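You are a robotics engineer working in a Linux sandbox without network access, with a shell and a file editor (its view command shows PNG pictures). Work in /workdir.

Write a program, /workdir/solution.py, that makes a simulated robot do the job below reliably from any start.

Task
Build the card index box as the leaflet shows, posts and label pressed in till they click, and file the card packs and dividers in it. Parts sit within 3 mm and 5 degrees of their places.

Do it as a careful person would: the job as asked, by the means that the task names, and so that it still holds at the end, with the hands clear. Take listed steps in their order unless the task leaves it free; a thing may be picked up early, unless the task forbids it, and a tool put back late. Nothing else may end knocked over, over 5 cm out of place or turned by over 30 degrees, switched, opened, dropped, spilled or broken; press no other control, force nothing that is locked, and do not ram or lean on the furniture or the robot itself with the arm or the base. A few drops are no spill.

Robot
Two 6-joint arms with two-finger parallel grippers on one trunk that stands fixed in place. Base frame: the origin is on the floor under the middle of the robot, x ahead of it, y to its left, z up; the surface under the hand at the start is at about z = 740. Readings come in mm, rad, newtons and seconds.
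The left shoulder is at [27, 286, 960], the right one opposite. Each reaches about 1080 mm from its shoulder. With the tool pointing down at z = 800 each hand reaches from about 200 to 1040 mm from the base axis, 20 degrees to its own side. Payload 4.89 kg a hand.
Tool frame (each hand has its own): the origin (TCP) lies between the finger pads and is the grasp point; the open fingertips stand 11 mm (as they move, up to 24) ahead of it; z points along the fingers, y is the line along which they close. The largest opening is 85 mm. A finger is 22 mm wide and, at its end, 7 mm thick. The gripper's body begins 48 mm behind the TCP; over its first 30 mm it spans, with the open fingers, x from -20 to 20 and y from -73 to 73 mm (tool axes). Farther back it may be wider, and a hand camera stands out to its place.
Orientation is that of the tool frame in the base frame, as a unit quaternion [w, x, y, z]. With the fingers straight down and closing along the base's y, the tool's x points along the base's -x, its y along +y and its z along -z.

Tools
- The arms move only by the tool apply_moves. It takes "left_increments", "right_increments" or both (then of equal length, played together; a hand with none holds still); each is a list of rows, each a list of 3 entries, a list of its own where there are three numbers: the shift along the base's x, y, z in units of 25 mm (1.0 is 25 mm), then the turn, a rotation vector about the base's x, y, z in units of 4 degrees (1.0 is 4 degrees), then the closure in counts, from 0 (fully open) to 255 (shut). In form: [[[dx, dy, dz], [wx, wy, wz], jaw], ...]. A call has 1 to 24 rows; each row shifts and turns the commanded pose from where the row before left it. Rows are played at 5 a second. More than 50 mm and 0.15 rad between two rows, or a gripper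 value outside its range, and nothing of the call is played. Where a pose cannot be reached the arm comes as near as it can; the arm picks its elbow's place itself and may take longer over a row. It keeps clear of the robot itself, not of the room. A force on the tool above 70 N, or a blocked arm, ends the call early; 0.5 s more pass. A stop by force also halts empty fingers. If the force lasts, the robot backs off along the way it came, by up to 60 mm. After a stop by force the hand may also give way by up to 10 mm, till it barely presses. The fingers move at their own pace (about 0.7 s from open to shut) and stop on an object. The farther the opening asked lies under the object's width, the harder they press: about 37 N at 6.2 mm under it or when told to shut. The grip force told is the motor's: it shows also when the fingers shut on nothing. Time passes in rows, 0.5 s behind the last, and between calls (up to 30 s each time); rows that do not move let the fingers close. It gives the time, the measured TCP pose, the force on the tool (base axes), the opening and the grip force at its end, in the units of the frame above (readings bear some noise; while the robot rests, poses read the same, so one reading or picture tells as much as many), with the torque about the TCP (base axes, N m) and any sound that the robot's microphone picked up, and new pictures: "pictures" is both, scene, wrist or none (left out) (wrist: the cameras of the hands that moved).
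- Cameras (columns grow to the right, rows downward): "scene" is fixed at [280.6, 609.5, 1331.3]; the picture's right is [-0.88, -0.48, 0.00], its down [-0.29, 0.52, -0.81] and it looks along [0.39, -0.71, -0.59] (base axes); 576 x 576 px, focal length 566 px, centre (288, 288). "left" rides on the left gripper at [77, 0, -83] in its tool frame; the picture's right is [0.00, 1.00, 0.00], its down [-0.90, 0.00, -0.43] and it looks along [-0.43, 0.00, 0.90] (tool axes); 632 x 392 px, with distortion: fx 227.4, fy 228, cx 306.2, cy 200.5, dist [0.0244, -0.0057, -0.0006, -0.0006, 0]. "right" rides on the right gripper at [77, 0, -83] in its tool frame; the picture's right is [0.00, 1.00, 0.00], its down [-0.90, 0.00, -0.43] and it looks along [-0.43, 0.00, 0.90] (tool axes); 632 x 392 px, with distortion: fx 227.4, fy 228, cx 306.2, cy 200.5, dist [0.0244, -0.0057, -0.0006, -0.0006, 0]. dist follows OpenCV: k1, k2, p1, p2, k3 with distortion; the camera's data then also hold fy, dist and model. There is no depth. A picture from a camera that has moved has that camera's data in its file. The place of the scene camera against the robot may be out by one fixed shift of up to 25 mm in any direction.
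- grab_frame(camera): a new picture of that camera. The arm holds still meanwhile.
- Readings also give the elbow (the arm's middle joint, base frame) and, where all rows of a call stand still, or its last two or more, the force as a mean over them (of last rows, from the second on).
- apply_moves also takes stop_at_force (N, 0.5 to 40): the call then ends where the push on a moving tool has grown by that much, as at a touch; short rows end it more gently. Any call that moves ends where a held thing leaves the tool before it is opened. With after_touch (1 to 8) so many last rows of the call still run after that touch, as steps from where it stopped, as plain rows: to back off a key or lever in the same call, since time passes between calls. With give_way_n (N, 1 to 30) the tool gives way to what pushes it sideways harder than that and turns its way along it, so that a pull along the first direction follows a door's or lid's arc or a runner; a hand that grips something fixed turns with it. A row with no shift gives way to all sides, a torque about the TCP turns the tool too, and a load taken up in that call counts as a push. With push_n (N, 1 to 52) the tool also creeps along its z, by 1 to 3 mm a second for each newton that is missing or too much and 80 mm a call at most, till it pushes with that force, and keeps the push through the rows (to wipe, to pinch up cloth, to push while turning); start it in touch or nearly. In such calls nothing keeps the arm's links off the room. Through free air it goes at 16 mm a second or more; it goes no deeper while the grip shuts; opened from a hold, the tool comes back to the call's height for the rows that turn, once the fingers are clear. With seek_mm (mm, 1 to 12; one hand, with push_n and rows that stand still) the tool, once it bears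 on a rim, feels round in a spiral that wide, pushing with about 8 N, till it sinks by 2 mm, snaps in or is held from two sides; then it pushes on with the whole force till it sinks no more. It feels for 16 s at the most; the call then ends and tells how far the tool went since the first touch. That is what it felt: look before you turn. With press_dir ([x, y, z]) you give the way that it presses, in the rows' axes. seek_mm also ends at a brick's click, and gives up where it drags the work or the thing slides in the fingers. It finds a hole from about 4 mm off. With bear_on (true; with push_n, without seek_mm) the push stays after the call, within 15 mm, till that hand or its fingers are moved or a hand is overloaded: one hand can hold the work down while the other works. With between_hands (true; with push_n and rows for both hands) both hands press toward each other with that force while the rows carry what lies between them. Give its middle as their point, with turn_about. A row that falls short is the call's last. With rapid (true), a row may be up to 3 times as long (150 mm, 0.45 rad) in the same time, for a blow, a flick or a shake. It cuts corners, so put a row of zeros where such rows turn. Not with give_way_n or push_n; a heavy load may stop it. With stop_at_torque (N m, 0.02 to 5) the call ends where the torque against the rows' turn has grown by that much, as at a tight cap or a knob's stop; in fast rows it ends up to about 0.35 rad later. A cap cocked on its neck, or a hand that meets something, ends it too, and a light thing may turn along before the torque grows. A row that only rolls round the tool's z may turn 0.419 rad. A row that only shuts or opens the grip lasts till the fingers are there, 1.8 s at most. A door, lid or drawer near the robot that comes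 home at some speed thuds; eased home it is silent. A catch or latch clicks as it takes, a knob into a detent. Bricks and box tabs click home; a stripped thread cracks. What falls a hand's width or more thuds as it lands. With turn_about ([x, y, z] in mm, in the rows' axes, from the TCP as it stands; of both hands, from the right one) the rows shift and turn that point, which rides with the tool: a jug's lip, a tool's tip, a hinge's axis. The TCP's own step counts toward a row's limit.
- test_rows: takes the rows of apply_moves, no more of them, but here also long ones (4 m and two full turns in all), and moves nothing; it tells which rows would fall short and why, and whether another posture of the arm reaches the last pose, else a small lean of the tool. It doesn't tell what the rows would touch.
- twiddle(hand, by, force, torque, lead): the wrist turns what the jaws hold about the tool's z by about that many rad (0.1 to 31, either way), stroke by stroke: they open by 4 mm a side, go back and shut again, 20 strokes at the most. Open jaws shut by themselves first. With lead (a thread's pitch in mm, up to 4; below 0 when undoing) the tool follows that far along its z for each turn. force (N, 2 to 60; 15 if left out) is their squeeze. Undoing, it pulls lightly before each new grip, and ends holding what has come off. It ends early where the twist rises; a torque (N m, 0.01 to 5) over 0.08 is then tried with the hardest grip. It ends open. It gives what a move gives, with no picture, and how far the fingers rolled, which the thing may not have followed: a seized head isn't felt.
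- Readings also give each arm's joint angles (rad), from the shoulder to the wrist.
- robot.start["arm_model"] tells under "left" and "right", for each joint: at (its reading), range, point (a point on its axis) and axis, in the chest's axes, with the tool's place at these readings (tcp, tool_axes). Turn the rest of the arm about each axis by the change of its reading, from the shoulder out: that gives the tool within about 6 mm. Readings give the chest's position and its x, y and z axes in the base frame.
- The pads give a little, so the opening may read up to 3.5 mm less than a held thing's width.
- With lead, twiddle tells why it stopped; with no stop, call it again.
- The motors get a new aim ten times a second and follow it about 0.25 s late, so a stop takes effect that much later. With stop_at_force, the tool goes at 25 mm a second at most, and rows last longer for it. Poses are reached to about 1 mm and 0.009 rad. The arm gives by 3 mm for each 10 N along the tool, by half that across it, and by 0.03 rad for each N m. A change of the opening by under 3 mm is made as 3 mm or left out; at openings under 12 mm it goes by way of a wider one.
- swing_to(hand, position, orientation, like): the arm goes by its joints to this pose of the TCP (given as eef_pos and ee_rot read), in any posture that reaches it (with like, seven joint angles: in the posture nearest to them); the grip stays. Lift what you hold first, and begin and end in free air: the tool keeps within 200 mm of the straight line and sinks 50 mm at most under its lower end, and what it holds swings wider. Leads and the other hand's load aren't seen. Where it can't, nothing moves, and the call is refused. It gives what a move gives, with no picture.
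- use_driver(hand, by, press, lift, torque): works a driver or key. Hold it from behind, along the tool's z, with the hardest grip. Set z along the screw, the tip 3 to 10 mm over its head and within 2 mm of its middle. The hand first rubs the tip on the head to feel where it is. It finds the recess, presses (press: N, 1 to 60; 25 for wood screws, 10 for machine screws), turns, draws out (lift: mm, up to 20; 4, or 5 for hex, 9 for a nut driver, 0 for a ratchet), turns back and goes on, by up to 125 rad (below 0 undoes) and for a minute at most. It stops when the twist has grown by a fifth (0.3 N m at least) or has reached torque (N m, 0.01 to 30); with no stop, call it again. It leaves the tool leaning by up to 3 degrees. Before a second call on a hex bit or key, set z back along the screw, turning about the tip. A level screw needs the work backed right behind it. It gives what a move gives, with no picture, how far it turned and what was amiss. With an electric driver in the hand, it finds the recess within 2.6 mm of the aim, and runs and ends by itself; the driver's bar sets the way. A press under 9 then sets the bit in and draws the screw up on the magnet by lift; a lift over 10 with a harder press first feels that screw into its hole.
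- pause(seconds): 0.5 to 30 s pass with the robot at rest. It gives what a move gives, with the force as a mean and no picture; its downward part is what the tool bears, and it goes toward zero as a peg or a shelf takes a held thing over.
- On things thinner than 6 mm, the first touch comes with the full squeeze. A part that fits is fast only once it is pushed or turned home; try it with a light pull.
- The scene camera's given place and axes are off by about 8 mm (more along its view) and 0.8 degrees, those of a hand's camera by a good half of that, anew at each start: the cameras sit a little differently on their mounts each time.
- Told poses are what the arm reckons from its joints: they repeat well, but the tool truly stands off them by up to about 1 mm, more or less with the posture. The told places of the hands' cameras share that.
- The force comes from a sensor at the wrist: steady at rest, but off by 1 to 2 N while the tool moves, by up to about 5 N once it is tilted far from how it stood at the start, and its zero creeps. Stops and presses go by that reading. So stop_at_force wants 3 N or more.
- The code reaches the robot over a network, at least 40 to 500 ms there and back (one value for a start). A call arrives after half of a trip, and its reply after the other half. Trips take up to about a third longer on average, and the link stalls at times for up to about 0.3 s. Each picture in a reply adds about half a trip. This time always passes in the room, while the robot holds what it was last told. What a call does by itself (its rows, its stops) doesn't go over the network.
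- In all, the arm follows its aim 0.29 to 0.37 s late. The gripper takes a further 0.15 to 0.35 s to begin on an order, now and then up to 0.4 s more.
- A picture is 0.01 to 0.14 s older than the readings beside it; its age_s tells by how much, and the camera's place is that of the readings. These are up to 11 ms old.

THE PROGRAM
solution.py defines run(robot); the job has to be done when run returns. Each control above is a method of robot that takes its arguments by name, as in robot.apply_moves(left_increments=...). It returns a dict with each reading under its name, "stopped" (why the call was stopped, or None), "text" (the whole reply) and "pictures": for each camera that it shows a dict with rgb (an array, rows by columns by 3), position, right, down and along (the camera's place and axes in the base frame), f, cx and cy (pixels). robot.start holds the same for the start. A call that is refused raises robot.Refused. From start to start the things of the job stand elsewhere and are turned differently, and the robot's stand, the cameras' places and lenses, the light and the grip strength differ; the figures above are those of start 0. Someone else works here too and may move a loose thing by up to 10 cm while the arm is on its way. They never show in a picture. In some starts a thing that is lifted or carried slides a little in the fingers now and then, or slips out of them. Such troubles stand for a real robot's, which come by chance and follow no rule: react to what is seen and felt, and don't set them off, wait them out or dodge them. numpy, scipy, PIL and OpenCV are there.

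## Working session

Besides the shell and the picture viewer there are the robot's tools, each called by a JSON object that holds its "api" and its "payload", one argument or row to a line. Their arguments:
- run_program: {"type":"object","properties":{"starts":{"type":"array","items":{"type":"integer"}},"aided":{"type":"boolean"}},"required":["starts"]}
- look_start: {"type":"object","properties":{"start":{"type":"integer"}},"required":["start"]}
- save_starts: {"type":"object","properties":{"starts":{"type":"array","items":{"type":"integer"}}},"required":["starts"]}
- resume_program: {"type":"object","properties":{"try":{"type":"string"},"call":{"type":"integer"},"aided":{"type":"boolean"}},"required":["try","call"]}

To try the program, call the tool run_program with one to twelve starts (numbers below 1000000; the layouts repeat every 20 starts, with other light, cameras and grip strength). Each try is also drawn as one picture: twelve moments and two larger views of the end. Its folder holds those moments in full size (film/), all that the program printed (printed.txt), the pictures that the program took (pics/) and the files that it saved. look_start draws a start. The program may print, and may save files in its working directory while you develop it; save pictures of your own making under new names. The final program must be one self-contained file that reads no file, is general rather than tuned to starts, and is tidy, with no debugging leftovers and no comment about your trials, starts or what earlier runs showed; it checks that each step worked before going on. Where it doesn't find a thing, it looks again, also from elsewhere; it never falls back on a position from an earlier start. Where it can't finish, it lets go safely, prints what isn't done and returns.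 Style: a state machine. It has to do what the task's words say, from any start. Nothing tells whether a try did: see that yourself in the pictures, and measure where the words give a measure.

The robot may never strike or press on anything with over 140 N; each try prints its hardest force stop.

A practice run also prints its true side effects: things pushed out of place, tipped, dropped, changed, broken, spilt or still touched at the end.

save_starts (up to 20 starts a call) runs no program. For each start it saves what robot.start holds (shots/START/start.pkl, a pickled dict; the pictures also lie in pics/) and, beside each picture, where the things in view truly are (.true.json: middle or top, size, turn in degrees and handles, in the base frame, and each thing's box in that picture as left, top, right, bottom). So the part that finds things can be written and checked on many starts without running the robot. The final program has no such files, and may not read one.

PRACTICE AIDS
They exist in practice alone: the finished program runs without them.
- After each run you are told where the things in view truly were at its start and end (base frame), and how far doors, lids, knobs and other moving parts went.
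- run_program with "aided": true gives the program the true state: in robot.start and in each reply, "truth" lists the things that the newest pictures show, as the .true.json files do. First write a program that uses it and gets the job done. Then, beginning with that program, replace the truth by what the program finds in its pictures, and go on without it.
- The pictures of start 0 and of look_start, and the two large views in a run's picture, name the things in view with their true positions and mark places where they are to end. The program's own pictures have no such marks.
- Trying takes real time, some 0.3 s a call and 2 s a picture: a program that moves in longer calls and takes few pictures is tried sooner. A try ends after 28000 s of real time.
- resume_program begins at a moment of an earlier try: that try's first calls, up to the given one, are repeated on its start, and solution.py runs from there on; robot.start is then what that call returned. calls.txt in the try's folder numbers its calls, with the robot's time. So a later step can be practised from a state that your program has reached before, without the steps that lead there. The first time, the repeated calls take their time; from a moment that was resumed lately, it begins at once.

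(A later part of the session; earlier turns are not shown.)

```bash
cd /workdir; ls -la . src dev; cat src/a_geometry.py src/b_shapes.py
```

```text
.:
total 36
drwxr-xr-x  8 agent agent 4096 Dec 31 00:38 .
drwxr-xr-x 22 root  root  4096 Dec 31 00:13 ..
drwxr-xr-x  2 agent agent 4096 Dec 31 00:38 dev
drwxr-xr-x  2 agent agent 4096 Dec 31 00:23 pics
drwxr-xr-x 19 agent agent 4096 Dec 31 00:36 runs
drwxr-xr-x 22 agent agent 4096 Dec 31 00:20 shots
-rw-r--r--  1 agent agent 2767 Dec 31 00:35 solution.py
drwxr-xr-x  2 agent agent 4096 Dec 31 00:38 src
drwxr-xr-x  3 agent agent 4096 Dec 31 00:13 start0

dev:
total 1380
drwxr-xr-x 2 agent agent    4096 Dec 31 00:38 .
drwxr-xr-x 8 agent agent    4096 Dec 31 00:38 ..
-rw-r--r-- 1 agent agent     480 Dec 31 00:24 cam.py
-rw-r--r-- 1 agent agent     998 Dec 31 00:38 draw.py
-rw-r--r-- 1 agent agent    3991 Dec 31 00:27 fit0.py
-rw-r--r-- 1 agent agent    1809 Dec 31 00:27 he0.py
-rw-r--r-- 1 agent agent 1373253 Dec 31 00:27 pnp.pkl
-rw-r--r-- 1 agent agent    2253 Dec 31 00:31 rect.py
-rw-r--r-- 1 agent agent    2234 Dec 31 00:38 t1.py
-rw-r--r-- 1 agent agent    1745 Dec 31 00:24 xlib.py

src:
total 36
drwxr-xr-x 2 agent agent  4096 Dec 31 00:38 .
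drwxr-xr-x 8 agent agent  4096 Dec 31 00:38 ..
-rw-r--r-- 1 agent agent  1556 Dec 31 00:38 a_geometry.py
-rw-r--r-- 1 agent agent  6616 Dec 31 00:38 b_shapes.py
-rw-r--r-- 1 agent agent 12510 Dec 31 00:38 c_vision.py
import math

import cv2
import numpy as np
from scipy.ndimage import gaussian_filter1d, maximum_filter1d
from scipy.optimize import least_squares
from scipy.spatial.transform import Rotation
from scipy.stats import qmc

# --------------------------------------------------------------------------
# Poses: 4 x 4 matrices, in millimetres and radians
# --------------------------------------------------------------------------

DEG = math.pi / 180
EX, EY, EZ = np.eye(3)
DOWN = np.diag([-1.0, 1.0, -1.0, 1.0])  # fingers down, hand camera on the robot's side


def shift(x=0.0, y=0.0, z=0.0):
    pose = np.eye(4)
    pose[:3, 3] = x, y, z
    return pose


def turn(x=0.0, y=0.0, z=0.0):
    pose = np.eye(4)
    pose[:3, :3] = Rotation.from_rotvec([x, y, z]).as_matrix()
    return pose


def from_vector(vector):
    return shift(*vector[:3]) @ turn(*vector[3:])


def to_vector(pose):
    return np.r_[pose[:3, 3], Rotation.from_matrix(pose[:3, :3]).as_rotvec()]


def inverse(pose):
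    result = np.eye(4)
    result[:3, :3] = pose[:3, :3].T
    result[:3, 3] = -pose[:3, :3].T @ pose[:3, 3]
    return result


def transform(pose, points):
    return np.asarray(points, float) @ pose[:3, :3].T + pose[:3, 3]


def heading(pose):
    return math.atan2(pose[1, 0], pose[0, 0])


def levelled(pose, z):
    """The pose set upright at height z."""
    return shift(pose[0, 3], pose[1, 3], z) @ turn(z=heading(pose))


def wrap(angle):
    return (angle + math.pi) % (2 * math.pi) - math.pi


def length(vector):
    return float(np.linalg.norm(vector))


# --------------------------------------------------------------------------
# Shapes of the kit.  Each has its origin in the middle of its foot, x along
# its length, y from front to back and z up.
# --------------------------------------------------------------------------

class Shape:
    """The edges that a camera can see of a thing, and the boxes that hide others."""

    def __init__(self, size, spacing):
        self.size = np.array(size, float)
        self.spacing = spacing
        self.boxes = []
        self.rows = []

    def edge(self, a, b, face1, face2, dark=(0, 0, 0), marked=False):
        """Samples along an edge between two faces.  `dark` points to its darker side;
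        a marked edge shows even where it is no outline."""
        a, b = np.array(a, float), np.array(b, float)
        span = length(b - a)
        count = max(1, round((span - 2) / self.spacing))
        for at in 1 + (span - 2) * (np.arange(count) + 0.5) / count:
            self.rows.append(np.r_[a + (b - a) * at / span, (b - a) / span, face1, face2, dark, marked])

    def box(self, low, high):
        self.boxes.append((np.array(low, float), np.array(high, float)))

    def prism(self, outline, axis, low, high, dark=False):
        """The edges of an anticlockwise outline drawn out along z (axis 2) or y (axis 1)."""
        plane = np.array([EX, EY if axis == 2 else EZ])
        along = np.eye(3)[axis]
        outline = np.array(outline, float)
        sides = np.roll(outline, -1, 0) - outline
        normals = np.c_[sides[:, 1], -sides[:, 0]] / np.linalg.norm(sides, axis=1)[:, None]
        for i, (corner, side, normal) in enumerate(zip(outline @ plane, sides @ plane, normals @ plane)):
            for level, cap in ((low, -along), (high, along)):
                start = corner + level * along
                self.edge(start, start + side, cap, normal, -(cap + normal) * dark)
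            before = normals[i - 1] @ plane
            if before @ side < 0:
                self.edge(corner + low * along, corner + high * along, before, normal, -(before + normal) * dark)

    def block(self, dark=False):
        x, y, z = self.size
        self.box((-x / 2, -y / 2, 0), (x / 2, y / 2, z))
        self.prism(rectangle(0, 0, x, y), 2, 0, z, dark)

    def hole(self, x, y, width, depth, marked=True):
        corners = np.c_[rectangle(x, y, width, depth), np.full(4, self.size[2])]
        for a, b in zip(corners, np.roll(corners, -1, 0)):
            if length(b - a) > 3:
                inward = np.cross(EZ, b - a) / length(b - a)
                self.edge(a, b, EZ, EZ, inward, marked)

    def done(self):
        rows = np.array(self.rows)
        self.points, self.tangents, self.face1, self.face2, self.dark = np.split(rows[:, :15], 5, axis=1)
        self.marked = rows[:, 15] > 0
        return self


def rectangle(x, y, width, depth):
    return np.array([[-1, -1], [1, -1], [1, 1], [-1, 1]]) * [width / 2, depth / 2] + [x, y]


BASE_TOP = 16.0
SLOT_FLOOR = 6.0  # height of the floor of all sockets and slits, in the base and in the racks
BAY_FLOOR = 13.0
POST_X, POST_FRONT, POST_BACK = 75.0, -54.6, 69.6
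LABEL_Y = -74.7
SLIT_Y = (29.5, -6.6, -42.6)
BAY_Y = (47.5, 11.4, -24.6)
TAB_FOOT = 80.0
BAND_WIDTH = 26.0


def base_shape():
    shape = Shape((178, 167, BASE_TOP), 2.5)
    shape.block(dark=True)
    for x in (-POST_X, POST_X):
        for y in (POST_FRONT, POST_BACK):
            shape.hole(x, y, 16.3, 16.3)
    shape.hole(0, LABEL_Y, 50.3, 5.3)
    for slit, bay in zip(SLIT_Y, BAY_Y):
        shape.hole(0, slit, 128.4, 2.4)
        shape.hole(0, bay, 129, 24, marked=False)
    return shape.done()


def rack_shape(height):
    shape = Shape((170, 290, height), 4)
    shape.block(dark=True)
    return shape.done()


def post_shape():
    shape = Shape((16, 16, 68), 1.5)
    side = np.array([[-8, -8], [-1.85, -8], [-1.85, -4], [1.85, -4], [1.85, -8]])
    quarter = np.array([[0, 1], [-1, 0]])
    outline = np.vstack([side @ np.linalg.matrix_power(quarter, i) for i in range(4)])
    shape.prism(outline, 2, 0, 68)
    shape.box((-4, -4, 0), (4, 4, 68))
    for corner in rectangle(0, 0, 2, 2):
        low, high = np.sort([corner * 1.85, corner * 8], axis=0)
        shape.box((*low, 0), (*high, 68))
    return shape.done()


def plate_shape(size, spacing):
    shape = Shape(size, spacing)
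    shape.block()
    return shape.done()


def divider_shape(tab):
    shape = Shape((127, 2, 98), 2.5)
    outline = [(-63.5, 0), (63.5, 0), (63.5, TAB_FOOT), (tab + 21.5, TAB_FOOT), (tab + 18.5, 98),
               (tab - 18.5, 98), (tab - 21.5, TAB_FOOT), (-63.5, TAB_FOOT)]
    shape.prism([p for p, q in zip(outline, outline[1:] + outline[:1]) if p != q], 1, -1, 1)
    shape.box((-63.5, -1, 0), (63.5, 1, TAB_FOOT))
    shape.box((tab - 18.5, -1, TAB_FOOT), (tab + 18.5, 1, 98))
    return shape.done()


def pack_shape():
    shape = Shape((127, 22, 76), 3)
    shape.block()
    for x in (-BAND_WIDTH / 2, BAND_WIDTH / 2):
        shape.edge((x, -11, 76), (x, 11, 76), EZ, EZ, marked=True)
        for side in (-1, 1):
            shape.edge((x, 11 * side, 0), (x, 11 * side, 76), EY * side, EY * side, marked=True)
    return shape.done()


def fingertip_reach(gap):
    """How far the fingertips stand ahead of the TCP at this opening."""
    return math.sqrt(57.15 ** 2 - (gap / 2 - 6) ** 2) - 33.0


def gripper_boxes(gap):
    tip = fingertip_reach(gap)
    boxes = [((-21, -70, -110), (21, 70, -36))]
    for side in (-1, 1):
        for x, near, far, top, bottom in ((11, 0, 7, -38, 0), (10, 7, 14, -38, -4), (18, 1, 22, -60, -37),
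                                          (15, 14, 42, -75, -40), (15, 30, 62, -110, -58)):
            low, high = sorted((side * (gap / 2 + near), side * (gap / 2 + far)))
            boxes.append(((-x, low, tip + top), (x, high, tip + bottom)))
    return [(np.array(low, float), np.array(high, float)) for low, high in boxes]


class Body:
    """A thing of the job.  Its pose is kept in the frame of what holds it: a rack, the
    base, a hand, or nothing (the room)."""

    def __init__(self, name, shape, parent=None, local=None):
        self.name, self.shape, self.parent, self.local = name, shape, parent, local

    @property
    def known(self):
        return self.local is not None and (not isinstance(self.parent, Body) or self.parent.known)

    @property
    def pose(self):
        return self.local if self.parent is None else self.parent.pose @ self.local

    def attach(self, parent, pose):
        self.parent = parent
        self.local = pose if parent is None else inverse(parent.pose) @ pose
```

```bash
cd /workdir; cat src/c_vision.py; cat dev/t1.py; cat dev/draw.py
```

```text
# --------------------------------------------------------------------------
# Seeing: shapes are fitted to the edges in a hand camera's picture
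# --------------------------------------------------------------------------

PROFILE_STEP = 0.5  # pixels between the samples across an edge
FAINTEST_EDGE = 0.02  # change of colour per pixel, as a share of the brightness


class View:
    """A picture, with the camera that took it and the things that may hide others in it."""

    def __init__(self, picture, tool, mount, gap, bodies):
        self.rgb = np.asarray(picture["rgb"], np.float32)
        self.focal = np.array([picture["f"], picture.get("fy", picture["f"])], float)
        self.centre = np.array([picture["cx"], picture["cy"]], float)
        self.distortion = np.array(picture.get("dist", np.zeros(5)), float)
        self.tool, self.camera, self.gap, self.bodies = tool, tool @ mount, gap, bodies

    def project(self, points):
        """Pixels of points in the room, and whether they lie in the picture."""
        local = transform(inverse(self.camera), points)
        depth = np.maximum(local[..., 2], 1.0)
        x, y = np.clip(local[..., 0] / depth, -2, 2), np.clip(local[..., 1] / depth, -2, 2)
        k1, k2, p1, p2, k3 = self.distortion
        r2 = x * x + y * y
        radial = 1 + r2 * (k1 + r2 * (k2 + r2 * k3))
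        pixels = np.stack([x * radial + 2 * p1 * x * y + p2 * (r2 + 2 * x * x),
                           y * radial + p1 * (r2 + 2 * y * y) + 2 * p2 * x * y], -1) * self.focal + self.centre
        limit = np.array(self.rgb.shape[1::-1]) - 5
        return pixels, (local[..., 2] > 20) & np.all((pixels > 4) & (pixels < limit), -1)

    def pixel_rate(self, points, normals):
        """Pixels that each point moves along its normal for a millimetre along the room's axes."""
        pixels = self.project(points)[0]
        return np.stack([((self.project(points + 0.1 * axis)[0] - pixels) * normals).sum(1) * 10
                         for axis in np.eye(3)], 1)

    def blocked(self, points, pose, boxes, margin):
        """Whether the line of sight to each point passes through one of the boxes."""
        eye = transform(inverse(pose), self.camera[:3, 3])
        rays = transform(inverse(pose), points) - eye
        rays[np.abs(rays) < 1e-9] = 1e-9
        result = np.zeros(len(points), bool)
        for low, high in boxes:
            a, b = (low - margin - eye) / rays, (high + margin - eye) / rays
            enter, leave = np.minimum(a, b).max(1), np.maximum(a, b).min(1)
            result |= (enter < leave) & (enter < 1) & (leave > 0)
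        return result

    def hidden(self, points, owner=None):
        result = self.blocked(points, self.tool, gripper_boxes(self.gap), 1.0)
        for body in self.bodies:
            if body.known:
                margin = -0.1 if body is owner else 0.6
                result |= self.blocked(points, body.pose, body.shape.boxes, margin)
        return result

    def colours(self, pixels):
        pixels = pixels.astype(np.float32)
        return cv2.remap(self.rgb, pixels[..., 0], pixels[..., 1], cv2.INTER_CUBIC, borderMode=cv2.BORDER_REPLICATE)

    def colour_of(self, body, points):
        """Median log colour of the visible ones among points of a body, or None."""
        points = transform(body.pose, points)
        pixels, inside = self.project(points)
        inside &= ~self.hidden(points, body)
        if inside.sum() < 3:
            return None
        return np.median(np.log(np.maximum(self.colours(pixels[None, inside])[0], 0) + 8), 0)


class Edges:
    """The colour changes across the visible edges of some bodies, within `reach` pixels."""

    def __init__(self, view, bodies, reach):
        self.view = view
        columns = zip(*(self.visible(body) for body in bodies))
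        self.points, tangents, dark, self.expected = (np.concatenate(column) for column in columns)
        pixels = view.project(self.points)[0]
        along = view.project(self.points + 0.2 * tangents)[0] - pixels
        along /= np.maximum(np.linalg.norm(along, axis=1, keepdims=True), 1e-9)
        self.normals = np.c_[-along[:, 1], along[:, 0]]
        self.rate = view.pixel_rate(self.points, self.normals)
        self.offsets = np.arange(-reach - 2, reach + 2.01, PROFILE_STEP)
        self.strength = np.zeros((len(pixels), len(self.offsets)))
        if len(pixels):
            across = pixels[:, None] + self.normals[:, None] * self.offsets[:, None]
            profile = sum(view.colours(across + step * along[:, None]) for step in (-1, 0, 1)) / 3
            slope = gaussian_filter1d(profile, 1.2, axis=1, order=1, mode="nearest") / PROFILE_STEP
            grey = slope @ [0.3, 0.55, 0.15]
            self.strength = np.sqrt(grey ** 2 + 0.25 * ((slope - grey[..., None]) ** 2).sum(2))
            self.strength[grey * (self.rate * dark).sum(1)[:, None] > 0] = 0
            self.strength /= profile.mean((1, 2))[:, None] + 25

    def visible(self, body):
        shape, pose = body.shape, body.pose
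        to_eye = transform(inverse(pose), self.view.camera[:3, 3]) - shape.points
        to_eye /= np.linalg.norm(to_eye, axis=1, keepdims=True)
        front1, front2 = (shape.face1 * to_eye).sum(1) > 0, (shape.face2 * to_eye).sum(1) > 0
        outline, flat = front1 != front2, np.all(shape.face1 == shape.face2, 1)
        points = transform(pose, shape.points)
        keep = (front1 | front2) & self.view.project(points)[1] & (np.abs((shape.tangents * to_eye).sum(1)) < 0.985)
        keep[keep] = ~self.view.hidden(points[keep], body)
        dark = shape.dark * (outline | flat)[:, None]
        return (points[keep], shape.tangents[keep] @ pose[:3, :3].T, dark[keep] @ pose[:3, :3].T,
                (outline | shape.marked)[keep])

    def jacobian(self, frame):
        """Pixels that each sample moves for a shift along and a turn about the frame's axes."""
        arms = self.points - frame[:3, 3]
        return np.c_[self.rate @ frame[:3, :3], np.cross(arms, self.rate) @ frame[:3, :3]]

    def peaks(self, reach):
        """For each sample, the offset and the strength of the most likely edge near it."""
        before, here, after = self.strength[:, :-2], self.strength[:, 1:-1], self.strength[:, 2:]
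        offsets = self.offsets[1:-1]
        is_peak = (here > before) & (here >= after) & (here > FAINTEST_EDGE) & (np.abs(offsets) <= reach)
        merit = is_peak * np.sqrt(here) * np.exp(-(offsets / reach) ** 2)
        best = np.arange(len(here)), merit.argmax(1)
        bend = np.minimum(before[best] - 2 * here[best] + after[best], -1e-9)
        offset = offsets[best[1]] + PROFILE_STEP * np.clip((before[best] - after[best]) / (2 * bend), -0.5, 0.5)
        return offset, here[best] * is_peak[best]

    def support(self):
        """The share of the expected edge samples that the picture shows in place."""
        offset, strength = self.peaks(1.5)
        found = (strength > 0) & (np.abs(offset) < 0.8)
        return found[self.expected].sum() / (self.expected.sum() + 5)


def scan(view, bodies, moved, spread, centre=np.eye(4)):
    """Moves a body to where the edges agree best, among poses spread about its own."""
    spread = np.asarray(spread, float)
    frame = moved.pose @ centre
    probe = Edges(view, bodies, 0)
    if len(probe.points) < 10:
        return
    reach = min(np.percentile(np.abs(probe.jacobian(frame)) @ spread, 90), 40)
    edges = Edges(view, bodies, math.ceil(reach))
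    jacobian = edges.jacobian(frame)[edges.expected]
    merit = edges.strength[edges.expected]
    merit = merit / (merit + 4 * FAINTEST_EDGE)
    cloud = qmc.Sobol(6, seed=0).random(2048) * 2 - 1
    best = np.zeros(6)
    for scale in (1.0, 0.25):
        blurred = maximum_filter1d(merit, 1 + 2 * round(reach * scale / 8), axis=1)
        steps = np.vstack([best, best + cloud * spread * scale])
        columns = np.rint((steps @ jacobian.T - edges.offsets[0]) / PROFILE_STEP).astype(int)
        scores = blurred[np.arange(len(merit)), np.clip(columns, 0, len(edges.offsets) - 1)].sum(1)
        best = steps[scores.argmax()]
    moved.local = moved.local @ centre @ from_vector(best) @ inverse(centre)


def fit(view, bodies, moved, sigma, spread=None, centre=np.eye(4)):
    """Fits the pose of one body to a picture, by the edges of all the given bodies.

    `sigma` tells how far the pose may leave what it was, `spread` how far it is first
    searched for; both are in the body's frame, moved to `centre`.  Gives the support."""
    prior = moved.local @ centre
    stiffness = 1 / np.asarray(sigma, float) ** 2
    if spread is not None:
        scan(view, bodies, moved, spread, centre)
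    for reach in (3.0, 2.0, 1.5, 1.5):
        edges = Edges(view, bodies, reach)
        if len(edges.points) < 10:
            return 0.0
        offset, strength = edges.peaks(reach)
        jacobian = edges.jacobian(moved.pose @ centre)
        trust = np.where(edges.expected, 1.0, 0.3) * strength / (strength + 2 * FAINTEST_EDGE)
        drift = to_vector(inverse(prior) @ moved.local @ centre)
        step = np.zeros(6)
        for _ in range(4):
            weight = trust / (1 + ((offset - jacobian @ step) / (0.25 * reach)) ** 2) / 0.6 ** 2
            normal = jacobian.T @ (jacobian * weight[:, None]) + np.diag(stiffness)
            step = np.linalg.solve(normal, jacobian.T @ (weight * offset) - stiffness * drift)
        moved.local = moved.local @ centre @ from_vector(step) @ inverse(centre)
    return Edges(view, bodies, 1.5).support()


def outline_matches(view, size, height, tint, count):
    """Level poses at which a rectangle at this height stands out most from its surround.

    `tint` weighs the log colours so that the inside comes out higher than the outside."""
    cell, half = 3.0, 200
    origin = view.camera[:2, 3] + view.camera[:2, 2] * 150
    rows, columns = np.mgrid[-half:half, -half:half] * cell
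    points = np.stack([origin[0] + columns, origin[1] + rows, np.full(rows.shape, height)], -1)
    pixels, inside = view.project(points)
    inside &= ~view.blocked(points.reshape(-1, 3), view.tool, gripper_boxes(view.gap), 4.0).reshape(inside.shape)
    feature = np.log(np.maximum(view.colours(pixels), 0) + 8) @ np.asarray(tint, np.float32)
    feature = cv2.GaussianBlur(feature, (0, 0), 1.0)
    slope = np.stack(np.gradient(feature)[::-1], -1)
    slope *= (inside / (np.linalg.norm(slope, axis=2) + 0.05))[..., None]
    slope = cv2.GaussianBlur(slope.astype(np.float32), (0, 0), 1.0)

    radius = math.ceil(length(size) / 2 / cell) + 3
    y, x = np.mgrid[-radius:radius + 1, -radius:radius + 1] * cell
    yaws = np.arange(0, 180, 3) * DEG
    best, best_yaw = np.full(inside.shape, -np.inf), np.zeros(inside.shape)
    for yaw in yaws:
        u, v = x * math.cos(yaw) + y * math.sin(yaw), y * math.cos(yaw) - x * math.sin(yaw)
        mask = np.clip(0.5 - np.maximum(np.abs(u) - size[0] / 2, np.abs(v) - size[1] / 2) / cell, 0, 1)
        template = np.stack(np.gradient(mask)[::-1], -1).astype(np.float32)
        score = np.pad(cv2.matchTemplate(slope, template, cv2.TM_CCORR), radius)
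        best_yaw[score > best] = yaw
        best = np.maximum(best, score)
    matches = []
    for _ in range(count):
        row, column = np.unravel_index(best.argmax(), best.shape)
        matches.append(shift(*points[row, column, :2]) @ turn(z=best_yaw[row, column]))
        best[max(row - 5, 0):row + 6, max(column - 5, 0):column + 6] = -np.inf
    return matches


def solve_mount(samples, mount, table):
    """Hand-eye calibration from pairs of (tool pose, pose of the base in the camera).

    Gives the camera's pose in the tool, the base's pose and the largest misfit in mm."""
    first = samples[-1][0] @ mount @ samples[-1][1]
    base = levelled(first, table)

    def misfits(x):
        cameras = (base @ from_vector(x[6:]) @ inverse(seen) for _, seen in samples)
        tools = (camera @ inverse(mount @ from_vector(x[:6])) for camera in cameras)
        return np.array([to_vector(inverse(told) @ tool) for (told, _), tool in zip(samples, tools)])

    def residuals(x):
        return np.r_[(misfits(x) / np.repeat([0.25, 0.0015], 3)).ravel(),
                     x / np.r_[6, 6, 6, 0.015, 0.015, 0.015, 50, 50, 1.0, 0.003, 0.003, 1]]

    x = least_squares(residuals, np.zeros(12), x_scale=np.tile(np.repeat([1, 0.005], 3), 2)).x
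    worst = np.linalg.norm(misfits(x)[:, :3], axis=1).max()
    return mount @ from_vector(x[:6]), base @ from_vector(x[6:]), worst


import sys,pickle,time,types,numpy as np
sys.path.insert(0,'dev'); from draw import *
np.set_printoptions(precision=2,suppress=True,linewidth=200)
S=types.ModuleType('S'); exec(''.join(open('src/'+f).read() for f in ('a_geometry.py','b_shapes.py','c_vision.py')),S.__dict__)
globals().update({k:v for k,v in S.__dict__.items() if k[0]!='_'})
def tool(r,h):
    q=r[h+'_ee_rot']; T=shift(*r[h+'_eef_pos']); T[:3,:3]=Rotation.from_quat([*q[1:],q[0]]).as_matrix(); return T
def mount(r,h):
    p=r['pictures'][h]; T=shift(*p['position']); T[:3,:3]=Rotation.from_matrix(np.array([p['right'],p['down'],p['along']]).T).as_matrix(); return inverse(tool(r,h))@T
ims=[]
for s in [0,1,2,3,4,6,10,12,13,16,17,19]:
    L=pickle.load(open(f'runs/007_start{s}/log.pkl','rb')); st=L[-1][2]
    for h in ('left','right'):
        M=mount(st,h); base=Body('base',base_shape())
        r=[l[2] for l in L if l[0]=='survey' and l[1]==h][0]
        v=View(r['pictures'][h],tool(r,h),M,85,[base]); t0=time.time()
        res=[]
        for m in outline_matches(v,(178,167),756,(0.6,-0.5,-0.8),2):
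            for q in range(4):
                base.local=levelled(m@turn(z=q*math.pi/2),740)
                sup=fit(v,[base],base,(20,20,5,.01,.01,.2),(8,8,0,0,0,.06)); res.append((sup,base.local))
        res.sort(key=lambda a:-a[0]); base.local=res[0][1]
        tr=[t for t in r['truth']+st['truth'] if t['name']=='index box base'][0]
        print(s,h,np.array([a[0] for a in res[:4]]),base.local[:3,3]-tr['centre'],round(wrap(heading(base.local)-tr['yaw']*DEG)/DEG,1),round(time.time()-t0,1),end=' ')
        sam=[];sups=[]
        for l in L:
            if l[0]=='cal' and l[1]==h:
                r=l[2]; v=View(r['pictures'][h],tool(r,h),M,85,[base])
                base.local=levelled(base.local,740)
                sups.append(fit(v,[base],base,(20,20,10,.03,.03,.2),(14,14,8,0,0,.05)))
                sam.append((v.tool,inverse(v.camera)@base.local))
                M2,B,w=solve_mount(sam,mount(st,h),740)
                if len(sam)==2: ims.append(overlay(S,v,[base],1))
                M=M2; base.local=B
        print(np.array(sups),'M',(M-mount(st,h))[:3,3],'B',B[:3,3],round(heading(B)/DEG,2),round(w,2))
tile(ims[:12],'pics/a.png',3)
import numpy as np, cv2
def overlay(S,view,bodies,Z=2,crop=None):
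    im=cv2.resize(np.clip(view.rgb*1.2,0,255).astype(np.uint8),None,fx=Z,fy=Z,interpolation=cv2.INTER_CUBIC)
    for b in bodies:
        if not b.known: continue
        e=S.Edges(view,[b],1.5)
        if not len(e.points): continue
        off,st=e.peaks(1.5); px=view.project(e.points)[0]
        for p,o,s,x in zip(px,off,st,e.expected):
            c=(0,255,0) if s>0 and abs(o)<.8 else (255,0,0)
            if not x: c=(0,200,255) if c[1] else (255,0,255)
            cv2.circle(im,tuple(np.rint(((p+.5)*Z-.5)*8).astype(int)),4 if Z<3 else 8,c,-1,cv2.LINE_AA,3)
    if crop: im=im[crop[1]*Z:crop[3]*Z,crop[0]*Z:crop[2]*Z]
    return im
def tile(ims,fn,n=2):
    H=max(i.shape[0] for i in ims); W=max(i.shape[1] for i in ims)
    a=[np.pad(i,((0,H-i.shape[0]),(0,W-i.shape[1]),(0,0))) for i in ims]
    while len(a)%n: a.append(a[0]*0)
    cv2.imwrite(fn,np.vstack([np.hstack(a[i:i+n]) for i in range(0,len(a),n)])[:,:,::-1])
```

```bash
cd /workdir; cat dev/xlib.py; cat solution.py | tail -80; ls runs
```

```text
import numpy as np, pickle, time
from scipy.spatial.transform import Rotation as Rot
np.set_printoptions(precision=3,suppress=True,linewidth=200)
DOWN=np.array([[-1.,0,0],[0,1,0],[0,0,-1]])
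def Rz(d): return Rot.from_euler('z',d,degrees=True).as_matrix()
def Ry(d): return Rot.from_euler('y',d,degrees=True).as_matrix()
def Rx(d): return Rot.from_euler('x',d,degrees=True).as_matrix()
def q2R(q): return Rot.from_quat([q[1],q[2],q[3],q[0]]).as_matrix()
class X:
    def __init__(s,robot):
        s.r=robot; s.last=robot.start; s.jaw={'left':0,'right':0}; s.log=[]
        s.cmd={h:s.pose(h) for h in s.jaw}
    def pose(s,h): return np.array(s.last[h+'_eef_pos'],float),q2R(s.last[h+'_ee_rot'])
    def rows(s,h,p,R,step=40,astep=0.13,jaw=None,n=None):
        p0,R0=s.cmd[h]
        d=np.array(p,float)-p0; w=Rot.from_matrix(R@R0.T).as_rotvec()
        if n is None: n=int(max(1,np.ceil(np.linalg.norm(d)/step),np.ceil(np.linalg.norm(w)/astep)))
        if jaw is not None: s.jaw[h]=jaw
        s.cmd[h]=(np.array(p,float),R)
        return [[list(d/n/25),list(np.degrees(w)/n/4),s.jaw[h]] for _ in range(n)]
    def still(s,h,n): return [[[0,0,0],[0,0,0],s.jaw[h]] for _ in range(n)]
    def play(s,h,rows,**kw):
        for i in range(0,len(rows),24):
            s.last=s.r.apply_moves(**{h+'_increments':rows[i:i+24]},**kw)
            if s.last['stopped']: print('STOP',s.last['stopped']); break
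        return s.last
    def go(s,h,p,R,step=40,jaw=None,wait=0,**kw):
        return s.play(h,s.rows(h,p,R,step,jaw=jaw)+s.still(h,wait),**kw)
    def shot(s,cam,name):
        o=s.r.grab_frame(camera=cam)
        s.log.append((name,cam,o,s.last,dict(s.cmd)))
        return o
    def save(s,fn='log.pkl'): pickle.dump(s.log,open(fn,'wb'))
import numpy as np, pickle, time
from scipy.spatial.transform import Rotation as Rot
np.set_printoptions(precision=3,suppress=True,linewidth=200)
DOWN=np.array([[-1.,0,0],[0,1,0],[0,0,-1]])
def Rz(d): return Rot.from_euler('z',d,degrees=True).as_matrix()
def Ry(d): return Rot.from_euler('y',d,degrees=True).as_matrix()
def Rx(d): return Rot.from_euler('x',d,degrees=True).as_matrix()
def q2R(q): return Rot.from_quat([q[1],q[2],q[3],q[0]]).as_matrix()
class X:
    def __init__(s,robot):
        s.r=robot; s.last=robot.start; s.jaw={'left':0,'right':0}; s.log=[]
        s.cmd={h:s.pose(h) for h in s.jaw}
    def pose(s,h): return np.array(s.last[h+'_eef_pos'],float),q2R(s.last[h+'_ee_rot'])
    def rows(s,h,p,R,step=40,astep=0.13,jaw=None,n=None):
        p0,R0=s.cmd[h]
        d=np.array(p,float)-p0; w=Rot.from_matrix(R@R0.T).as_rotvec()
        if n is None: n=int(max(1,np.ceil(np.linalg.norm(d)/step),np.ceil(np.linalg.norm(w)/astep)))
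        if jaw is not None: s.jaw[h]=jaw
        s.cmd[h]=(np.array(p,float),R)
        return [[list(d/n/25),list(np.degrees(w)/n/4),s.jaw[h]] for _ in range(n)]
    def still(s,h,n): return [[[0,0,0],[0,0,0],s.jaw[h]] for _ in range(n)]
    def play(s,h,rows,**kw):
        for i in range(0,len(rows),24):
            s.last=s.r.apply_moves(**{h+'_increments':rows[i:i+24]},**kw)
            if s.last['stopped']: print('STOP',s.last['stopped']); break
        return s.last
    def go(s,h,p,R,step=40,jaw=None,wait=0,**kw):
        return s.play(h,s.rows(h,p,R,step,jaw=jaw)+s.still(h,wait),**kw)
    def shot(s,cam,name):
        o=s.r.grab_frame(camera=cam)
        s.log.append((name,cam,o,s.last,dict(s.cmd)))
        return o
    def save(s,fn='log.pkl'): pickle.dump(s.log,open(fn,'wb'))
def run(robot):
    x=X(robot)
    def shot(h,name):
        x.log.append((name,h,x.last,x.last,dict(x.cmd)))
    R=Ry(12)@DOWN
    for h,y in (('left',210),('right',-210)):
        x.go(h,np.array([680,y,1140])-R@[77,0,-83],R,wait=1,pictures='wrist'); shot(h,'survey')
    b=[t for l in x.log for t in l[2]['truth'] if t['name']=='index box base'][0]
    for h,o,s in (('right','left',1),('left','right',-1)):
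        x.go(o,[480,s*430,1020],DOWN)
        c=np.array(b['centre'][:2]+[756])
        x.go(h,c+[0,0,230],DOWN)
        for yaw,tilt in ((0,0),(85,18),(85,-12),(0,18),(-85,-12),(-85,18)):
            R=Rz(yaw)@Ry(tilt)@DOWN
            d=np.array([-np.sin(np.radians(12)),0,np.cos(np.radians(12))])*190+[77,0,-83]
            x.go(h,c-R@d,R,wait=1,pictures='wrist'); shot(h,'cal')
            b=([t for t in x.last['truth'] if t['name']=='index box base']+[b])[0]; c=np.array(b['centre'][:2]+[756])
        x.go(h,c+[0,0,230],DOWN)
    x.log.append(('start','scene',robot.start,robot.start,None))
    x.save()
002_start1
003_start9
004_start9
005_start9
006_start0
007_start0
007_start1
007_start10
007_start12
007_start13
007_start16
007_start17
007_start19
007_start2
007_start3
007_start4
007_start6
```

View /workdir/start0/pics/000_scene.png

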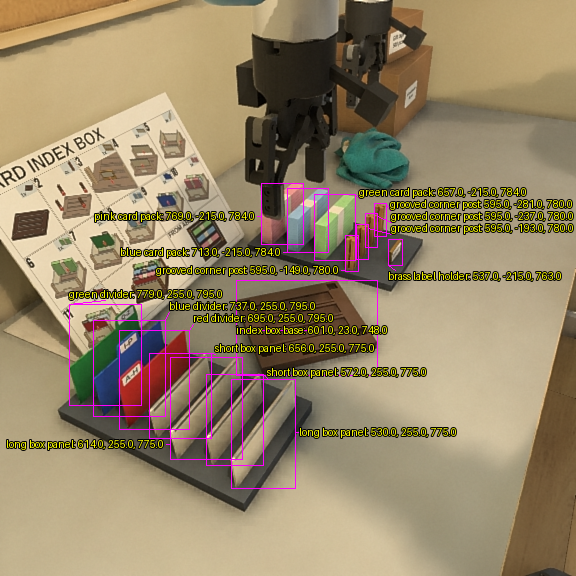

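```bash
cd /workdir; ls shots/0 shots/0/pics; python3 -c "
import json
for t in json.load(open('shots/3/pics/000_scene.true.json')) if 0 else []: print(t)
"; ls shots/3/pics; python3 - <<'E'
import pickle
L=pickle.load(open('/workdir/runs/007_start3/log.pkl','rb'))
for l in L[:2]:
    for t in l[2]['truth']: print(t)
print([ (k, type(v)) for k,v in L[0][2].items()])
print({k:v for k,v in L[0][2]['pictures']['left'].items() if k!='rgb'})
E
```

```text
shots/0:
pics
start.pkl

shots/0/pics:
000_left.json
000_left.png
000_left.true.json
000_right.json
000_right.png
000_right.true.json
000_scene.json
000_scene.png
000_scene.true.json
000_left.json
000_left.png
000_left.true.json
000_right.json
000_right.png
000_right.true.json
000_scene.json
000_scene.png
000_scene.true.json
{'name': 'index box base', 'centre': [655.0, 27.0, 748.0], 'size': [178.0, 167.0, 16.0], 'yaw': -140.0, 'tilt': 0, 'foot_top_z': [740.0, 756.0]}
{'name': 'long box panel', 'centre': [530.0, 255.0, 775.0], 'size': [141.0, 3.0, 58.0], 'yaw': -90.0, 'tilt': 2, 'foot_top_z': [746.0, 804.0]}
{'name': 'short box panel', 'centre': [572.0, 255.0, 775.0], 'size': [115.0, 3.0, 58.0], 'yaw': -90.0, 'tilt': 2, 'foot_top_z': [746.0, 804.0]}
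{'name': 'long box panel', 'centre': [614.0, 255.0, 775.0], 'size': [141.0, 3.0, 58.0], 'yaw': -90.0, 'tilt': 3, 'foot_top_z': [746.0, 804.0]}
{'name': 'short box panel', 'centre': [656.0, 255.0, 775.0], 'size': [115.0, 3.0, 58.0], 'yaw': -90.0, 'tilt': 2, 'foot_top_z': [746.0, 804.0]}
{'name': 'red divider', 'centre': [695.0, 255.0, 795.0], 'size': [127.0, 2.0, 98.0], 'yaw': -90.0, 'tilt': 2, 'foot_top_z': [746.0, 844.0]}
{'name': 'blue divider', 'centre': [737.0, 255.0, 795.0], 'size': [127.0, 2.0, 98.0], 'yaw': -90.0, 'tilt': 2, 'foot_top_z': [746.0, 844.0]}
{'name': 'green divider', 'centre': [779.0, 255.0, 795.0], 'size': [127.0, 2.0, 98.0], 'yaw': -90.0, 'tilt': 2, 'foot_top_z': [746.0, 844.0]}
{'name': 'pink card pack', 'centre': [769.0, -215.0, 784.0], 'size': [127.0, 22.0, 76.0], 'yaw': -90.0, 'tilt': 0, 'foot_top_z': [746.0, 822.0]}
{'name': 'blue card pack', 'centre': [776.0, -312.0, 778.0], 'size': [127.0, 22.0, 76.0], 'yaw': -180.0, 'tilt': 0, 'foot_top_z': [740.0, 816.0]}
{'name': 'green card pack', 'centre': [657.0, -215.0, 784.0], 'size': [127.0, 22.0, 76.0], 'yaw': -90.0, 'tilt': 0, 'foot_top_z': [746.0, 822.0]}
{'name': 'grooved corner post', 'centre': [595.0, -149.0, 780.0], 'size': [16.0, 16.0, 68.0], 'yaw': -90.0, 'tilt': 0, 'foot_top_z': [746.0, 814.0]}
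{'name': 'grooved corner post', 'centre': [595.0, -193.0, 780.0], 'size': [16.0, 16.0, 68.0], 'yaw': -90.0, 'tilt': 0, 'foot_top_z': [746.0, 814.0]}
{'name': 'grooved corner post', 'centre': [595.0, -237.0, 780.0], 'size': [16.0, 16.0, 68.0], 'yaw': -90.0, 'tilt': 0, 'foot_top_z': [746.0, 814.0]}
{'name': 'grooved corner post', 'centre': [595.0, -281.0, 780.0], 'size': [16.0, 16.0, 68.0], 'yaw': -90.0, 'tilt': 0, 'foot_top_z': [746.0, 814.0]}
{'name': 'brass label holder', 'centre': [537.0, -215.0, 763.0], 'size': [50.0, 5.0, 34.0], 'yaw': -90.0, 'tilt': 0, 'foot_top_z': [746.0, 780.0]}
{'name': 'index box base', 'centre': [655.0, 27.0, 748.0], 'size': [178.0, 167.0, 16.0], 'yaw': -140.0, 'tilt': 0, 'foot_top_z': [740.0, 756.0]}
{'name': 'long box panel', 'centre': [530.0, 255.0, 775.0], 'size': [141.0, 3.0, 58.0], 'yaw': -90.0, 'tilt': 2, 'foot_top_z': [746.0, 804.0]}
{'name': 'short box panel', 'centre': [572.0, 255.0, 775.0], 'size': [115.0, 3.0, 58.0], 'yaw': -90.0, 'tilt': 2, 'foot_top_z': [746.0, 804.0]}
{'name': 'long box panel', 'centre': [614.0, 255.0, 775.0], 'size': [141.0, 3.0, 58.0], 'yaw': -90.0, 'tilt': 3, 'foot_top_z': [746.0, 804.0]}
{'name': 'short box panel', 'centre': [656.0, 255.0, 775.0], 'size': [115.0, 3.0, 58.0], 'yaw': -90.0, 'tilt': 2, 'foot_top_z': [746.0, 804.0]}
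{'name': 'red divider', 'centre': [695.0, 255.0, 795.0], 'size': [127.0, 2.0, 98.0], 'yaw': -90.0, 'tilt': 2, 'foot_top_z': [746.0, 844.0]}
{'name': 'blue divider', 'centre': [737.0, 255.0, 795.0], 'size': [127.0, 2.0, 98.0], 'yaw': -90.0, 'tilt': 2, 'foot_top_z': [746.0, 844.0]}
{'name': 'green divider', 'centre': [779.0, 255.0, 795.0], 'size': [127.0, 2.0, 98.0], 'yaw': -90.0, 'tilt': 2, 'foot_top_z': [746.0, 844.0]}
{'name': 'pink card pack', 'centre': [769.0, -215.0, 784.0], 'size': [127.0, 22.0, 76.0], 'yaw': -90.0, 'tilt': 0, 'foot_top_z': [746.0, 822.0]}
{'name': 'blue card pack', 'centre': [776.0, -312.0, 778.0], 'size': [127.0, 22.0, 76.0], 'yaw': -180.0, 'tilt': 0, 'foot_top_z': [740.0, 816.0]}
{'name': 'green card pack', 'centre': [657.0, -215.0, 784.0], 'size': [127.0, 22.0, 76.0], 'yaw': -90.0, 'tilt': 0, 'foot_top_z': [746.0, 822.0]}
{'name': 'grooved corner post', 'centre': [595.0, -149.0, 780.0], 'size': [16.0, 16.0, 68.0], 'yaw': -90.0, 'tilt': 0, 'foot_top_z': [746.0, 814.0]}
{'name': 'grooved corner post', 'centre': [595.0, -193.0, 780.0], 'size': [16.0, 16.0, 68.0], 'yaw': -90.0, 'tilt': 0, 'foot_top_z': [746.0, 814.0]}
{'name': 'grooved corner post', 'centre': [595.0, -237.0, 780.0], 'size': [16.0, 16.0, 68.0], 'yaw': -90.0, 'tilt': 0, 'foot_top_z': [746.0, 814.0]}
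{'name': 'grooved corner post', 'centre': [595.0, -281.0, 780.0], 'size': [16.0, 16.0, 68.0], 'yaw': -90.0, 'tilt': 0, 'foot_top_z': [746.0, 814.0]}
{'name': 'brass label holder', 'centre': [537.0, -215.0, 763.0], 'size': [50.0, 5.0, 34.0], 'yaw': -90.0, 'tilt': 0, 'foot_top_z': [746.0, 780.0]}
[('stopped', <class 'NoneType'>), ('text', <class 'str'>), ('time_s', <class 'float'>), ('left_eef_pos', <class 'list'>), ('left_ee_rot', <class 'list'>), ('left_wrist_force', <class 'list'>), ('left_ft_torque', <class 'list'>), ('left_finger_gap', <class 'float'>), ('left_gripper_force', <class 'float'>), ('left_joint angles', <class 'list'>), ('left_elbow', <class 'list'>), ('right_eef_pos', <class 'list'>), ('right_ee_rot', <class 'list'>), ('right_wrist_force', <class 'list'>), ('right_ft_torque', <class 'list'>), ('right_finger_gap', <class 'float'>), ('right_gripper_force', <class 'float'>), ('right_joint angles', <class 'list'>), ('right_elbow', <class 'list'>), ("left joints allow a turn about the tool's z of", <class 'list'>), ('chest position', <class 'list'>), ('chest axes', <class 'list'>), ('truth', <class 'list'>), ('pictures', <class 'dict'>)]
{'position': array([ 679.6,  209.8, 1140.3]), 'right': array([-0.0011,  1.    ,  0.0032]), 'down': array([9.727e-01, 3.000e-04, 2.321e-01]), 'along': array([ 0.2321,  0.0033, -0.9727]), 'f': 227.4, 'cx': 306.2, 'cy': 200.5, 'fy': 228.0, 'dist': array([ 0.0244, -0.0057, -0.0006, -0.0006,  0.    ]), 'model': 'radial', 'age_s': 0.037}
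```

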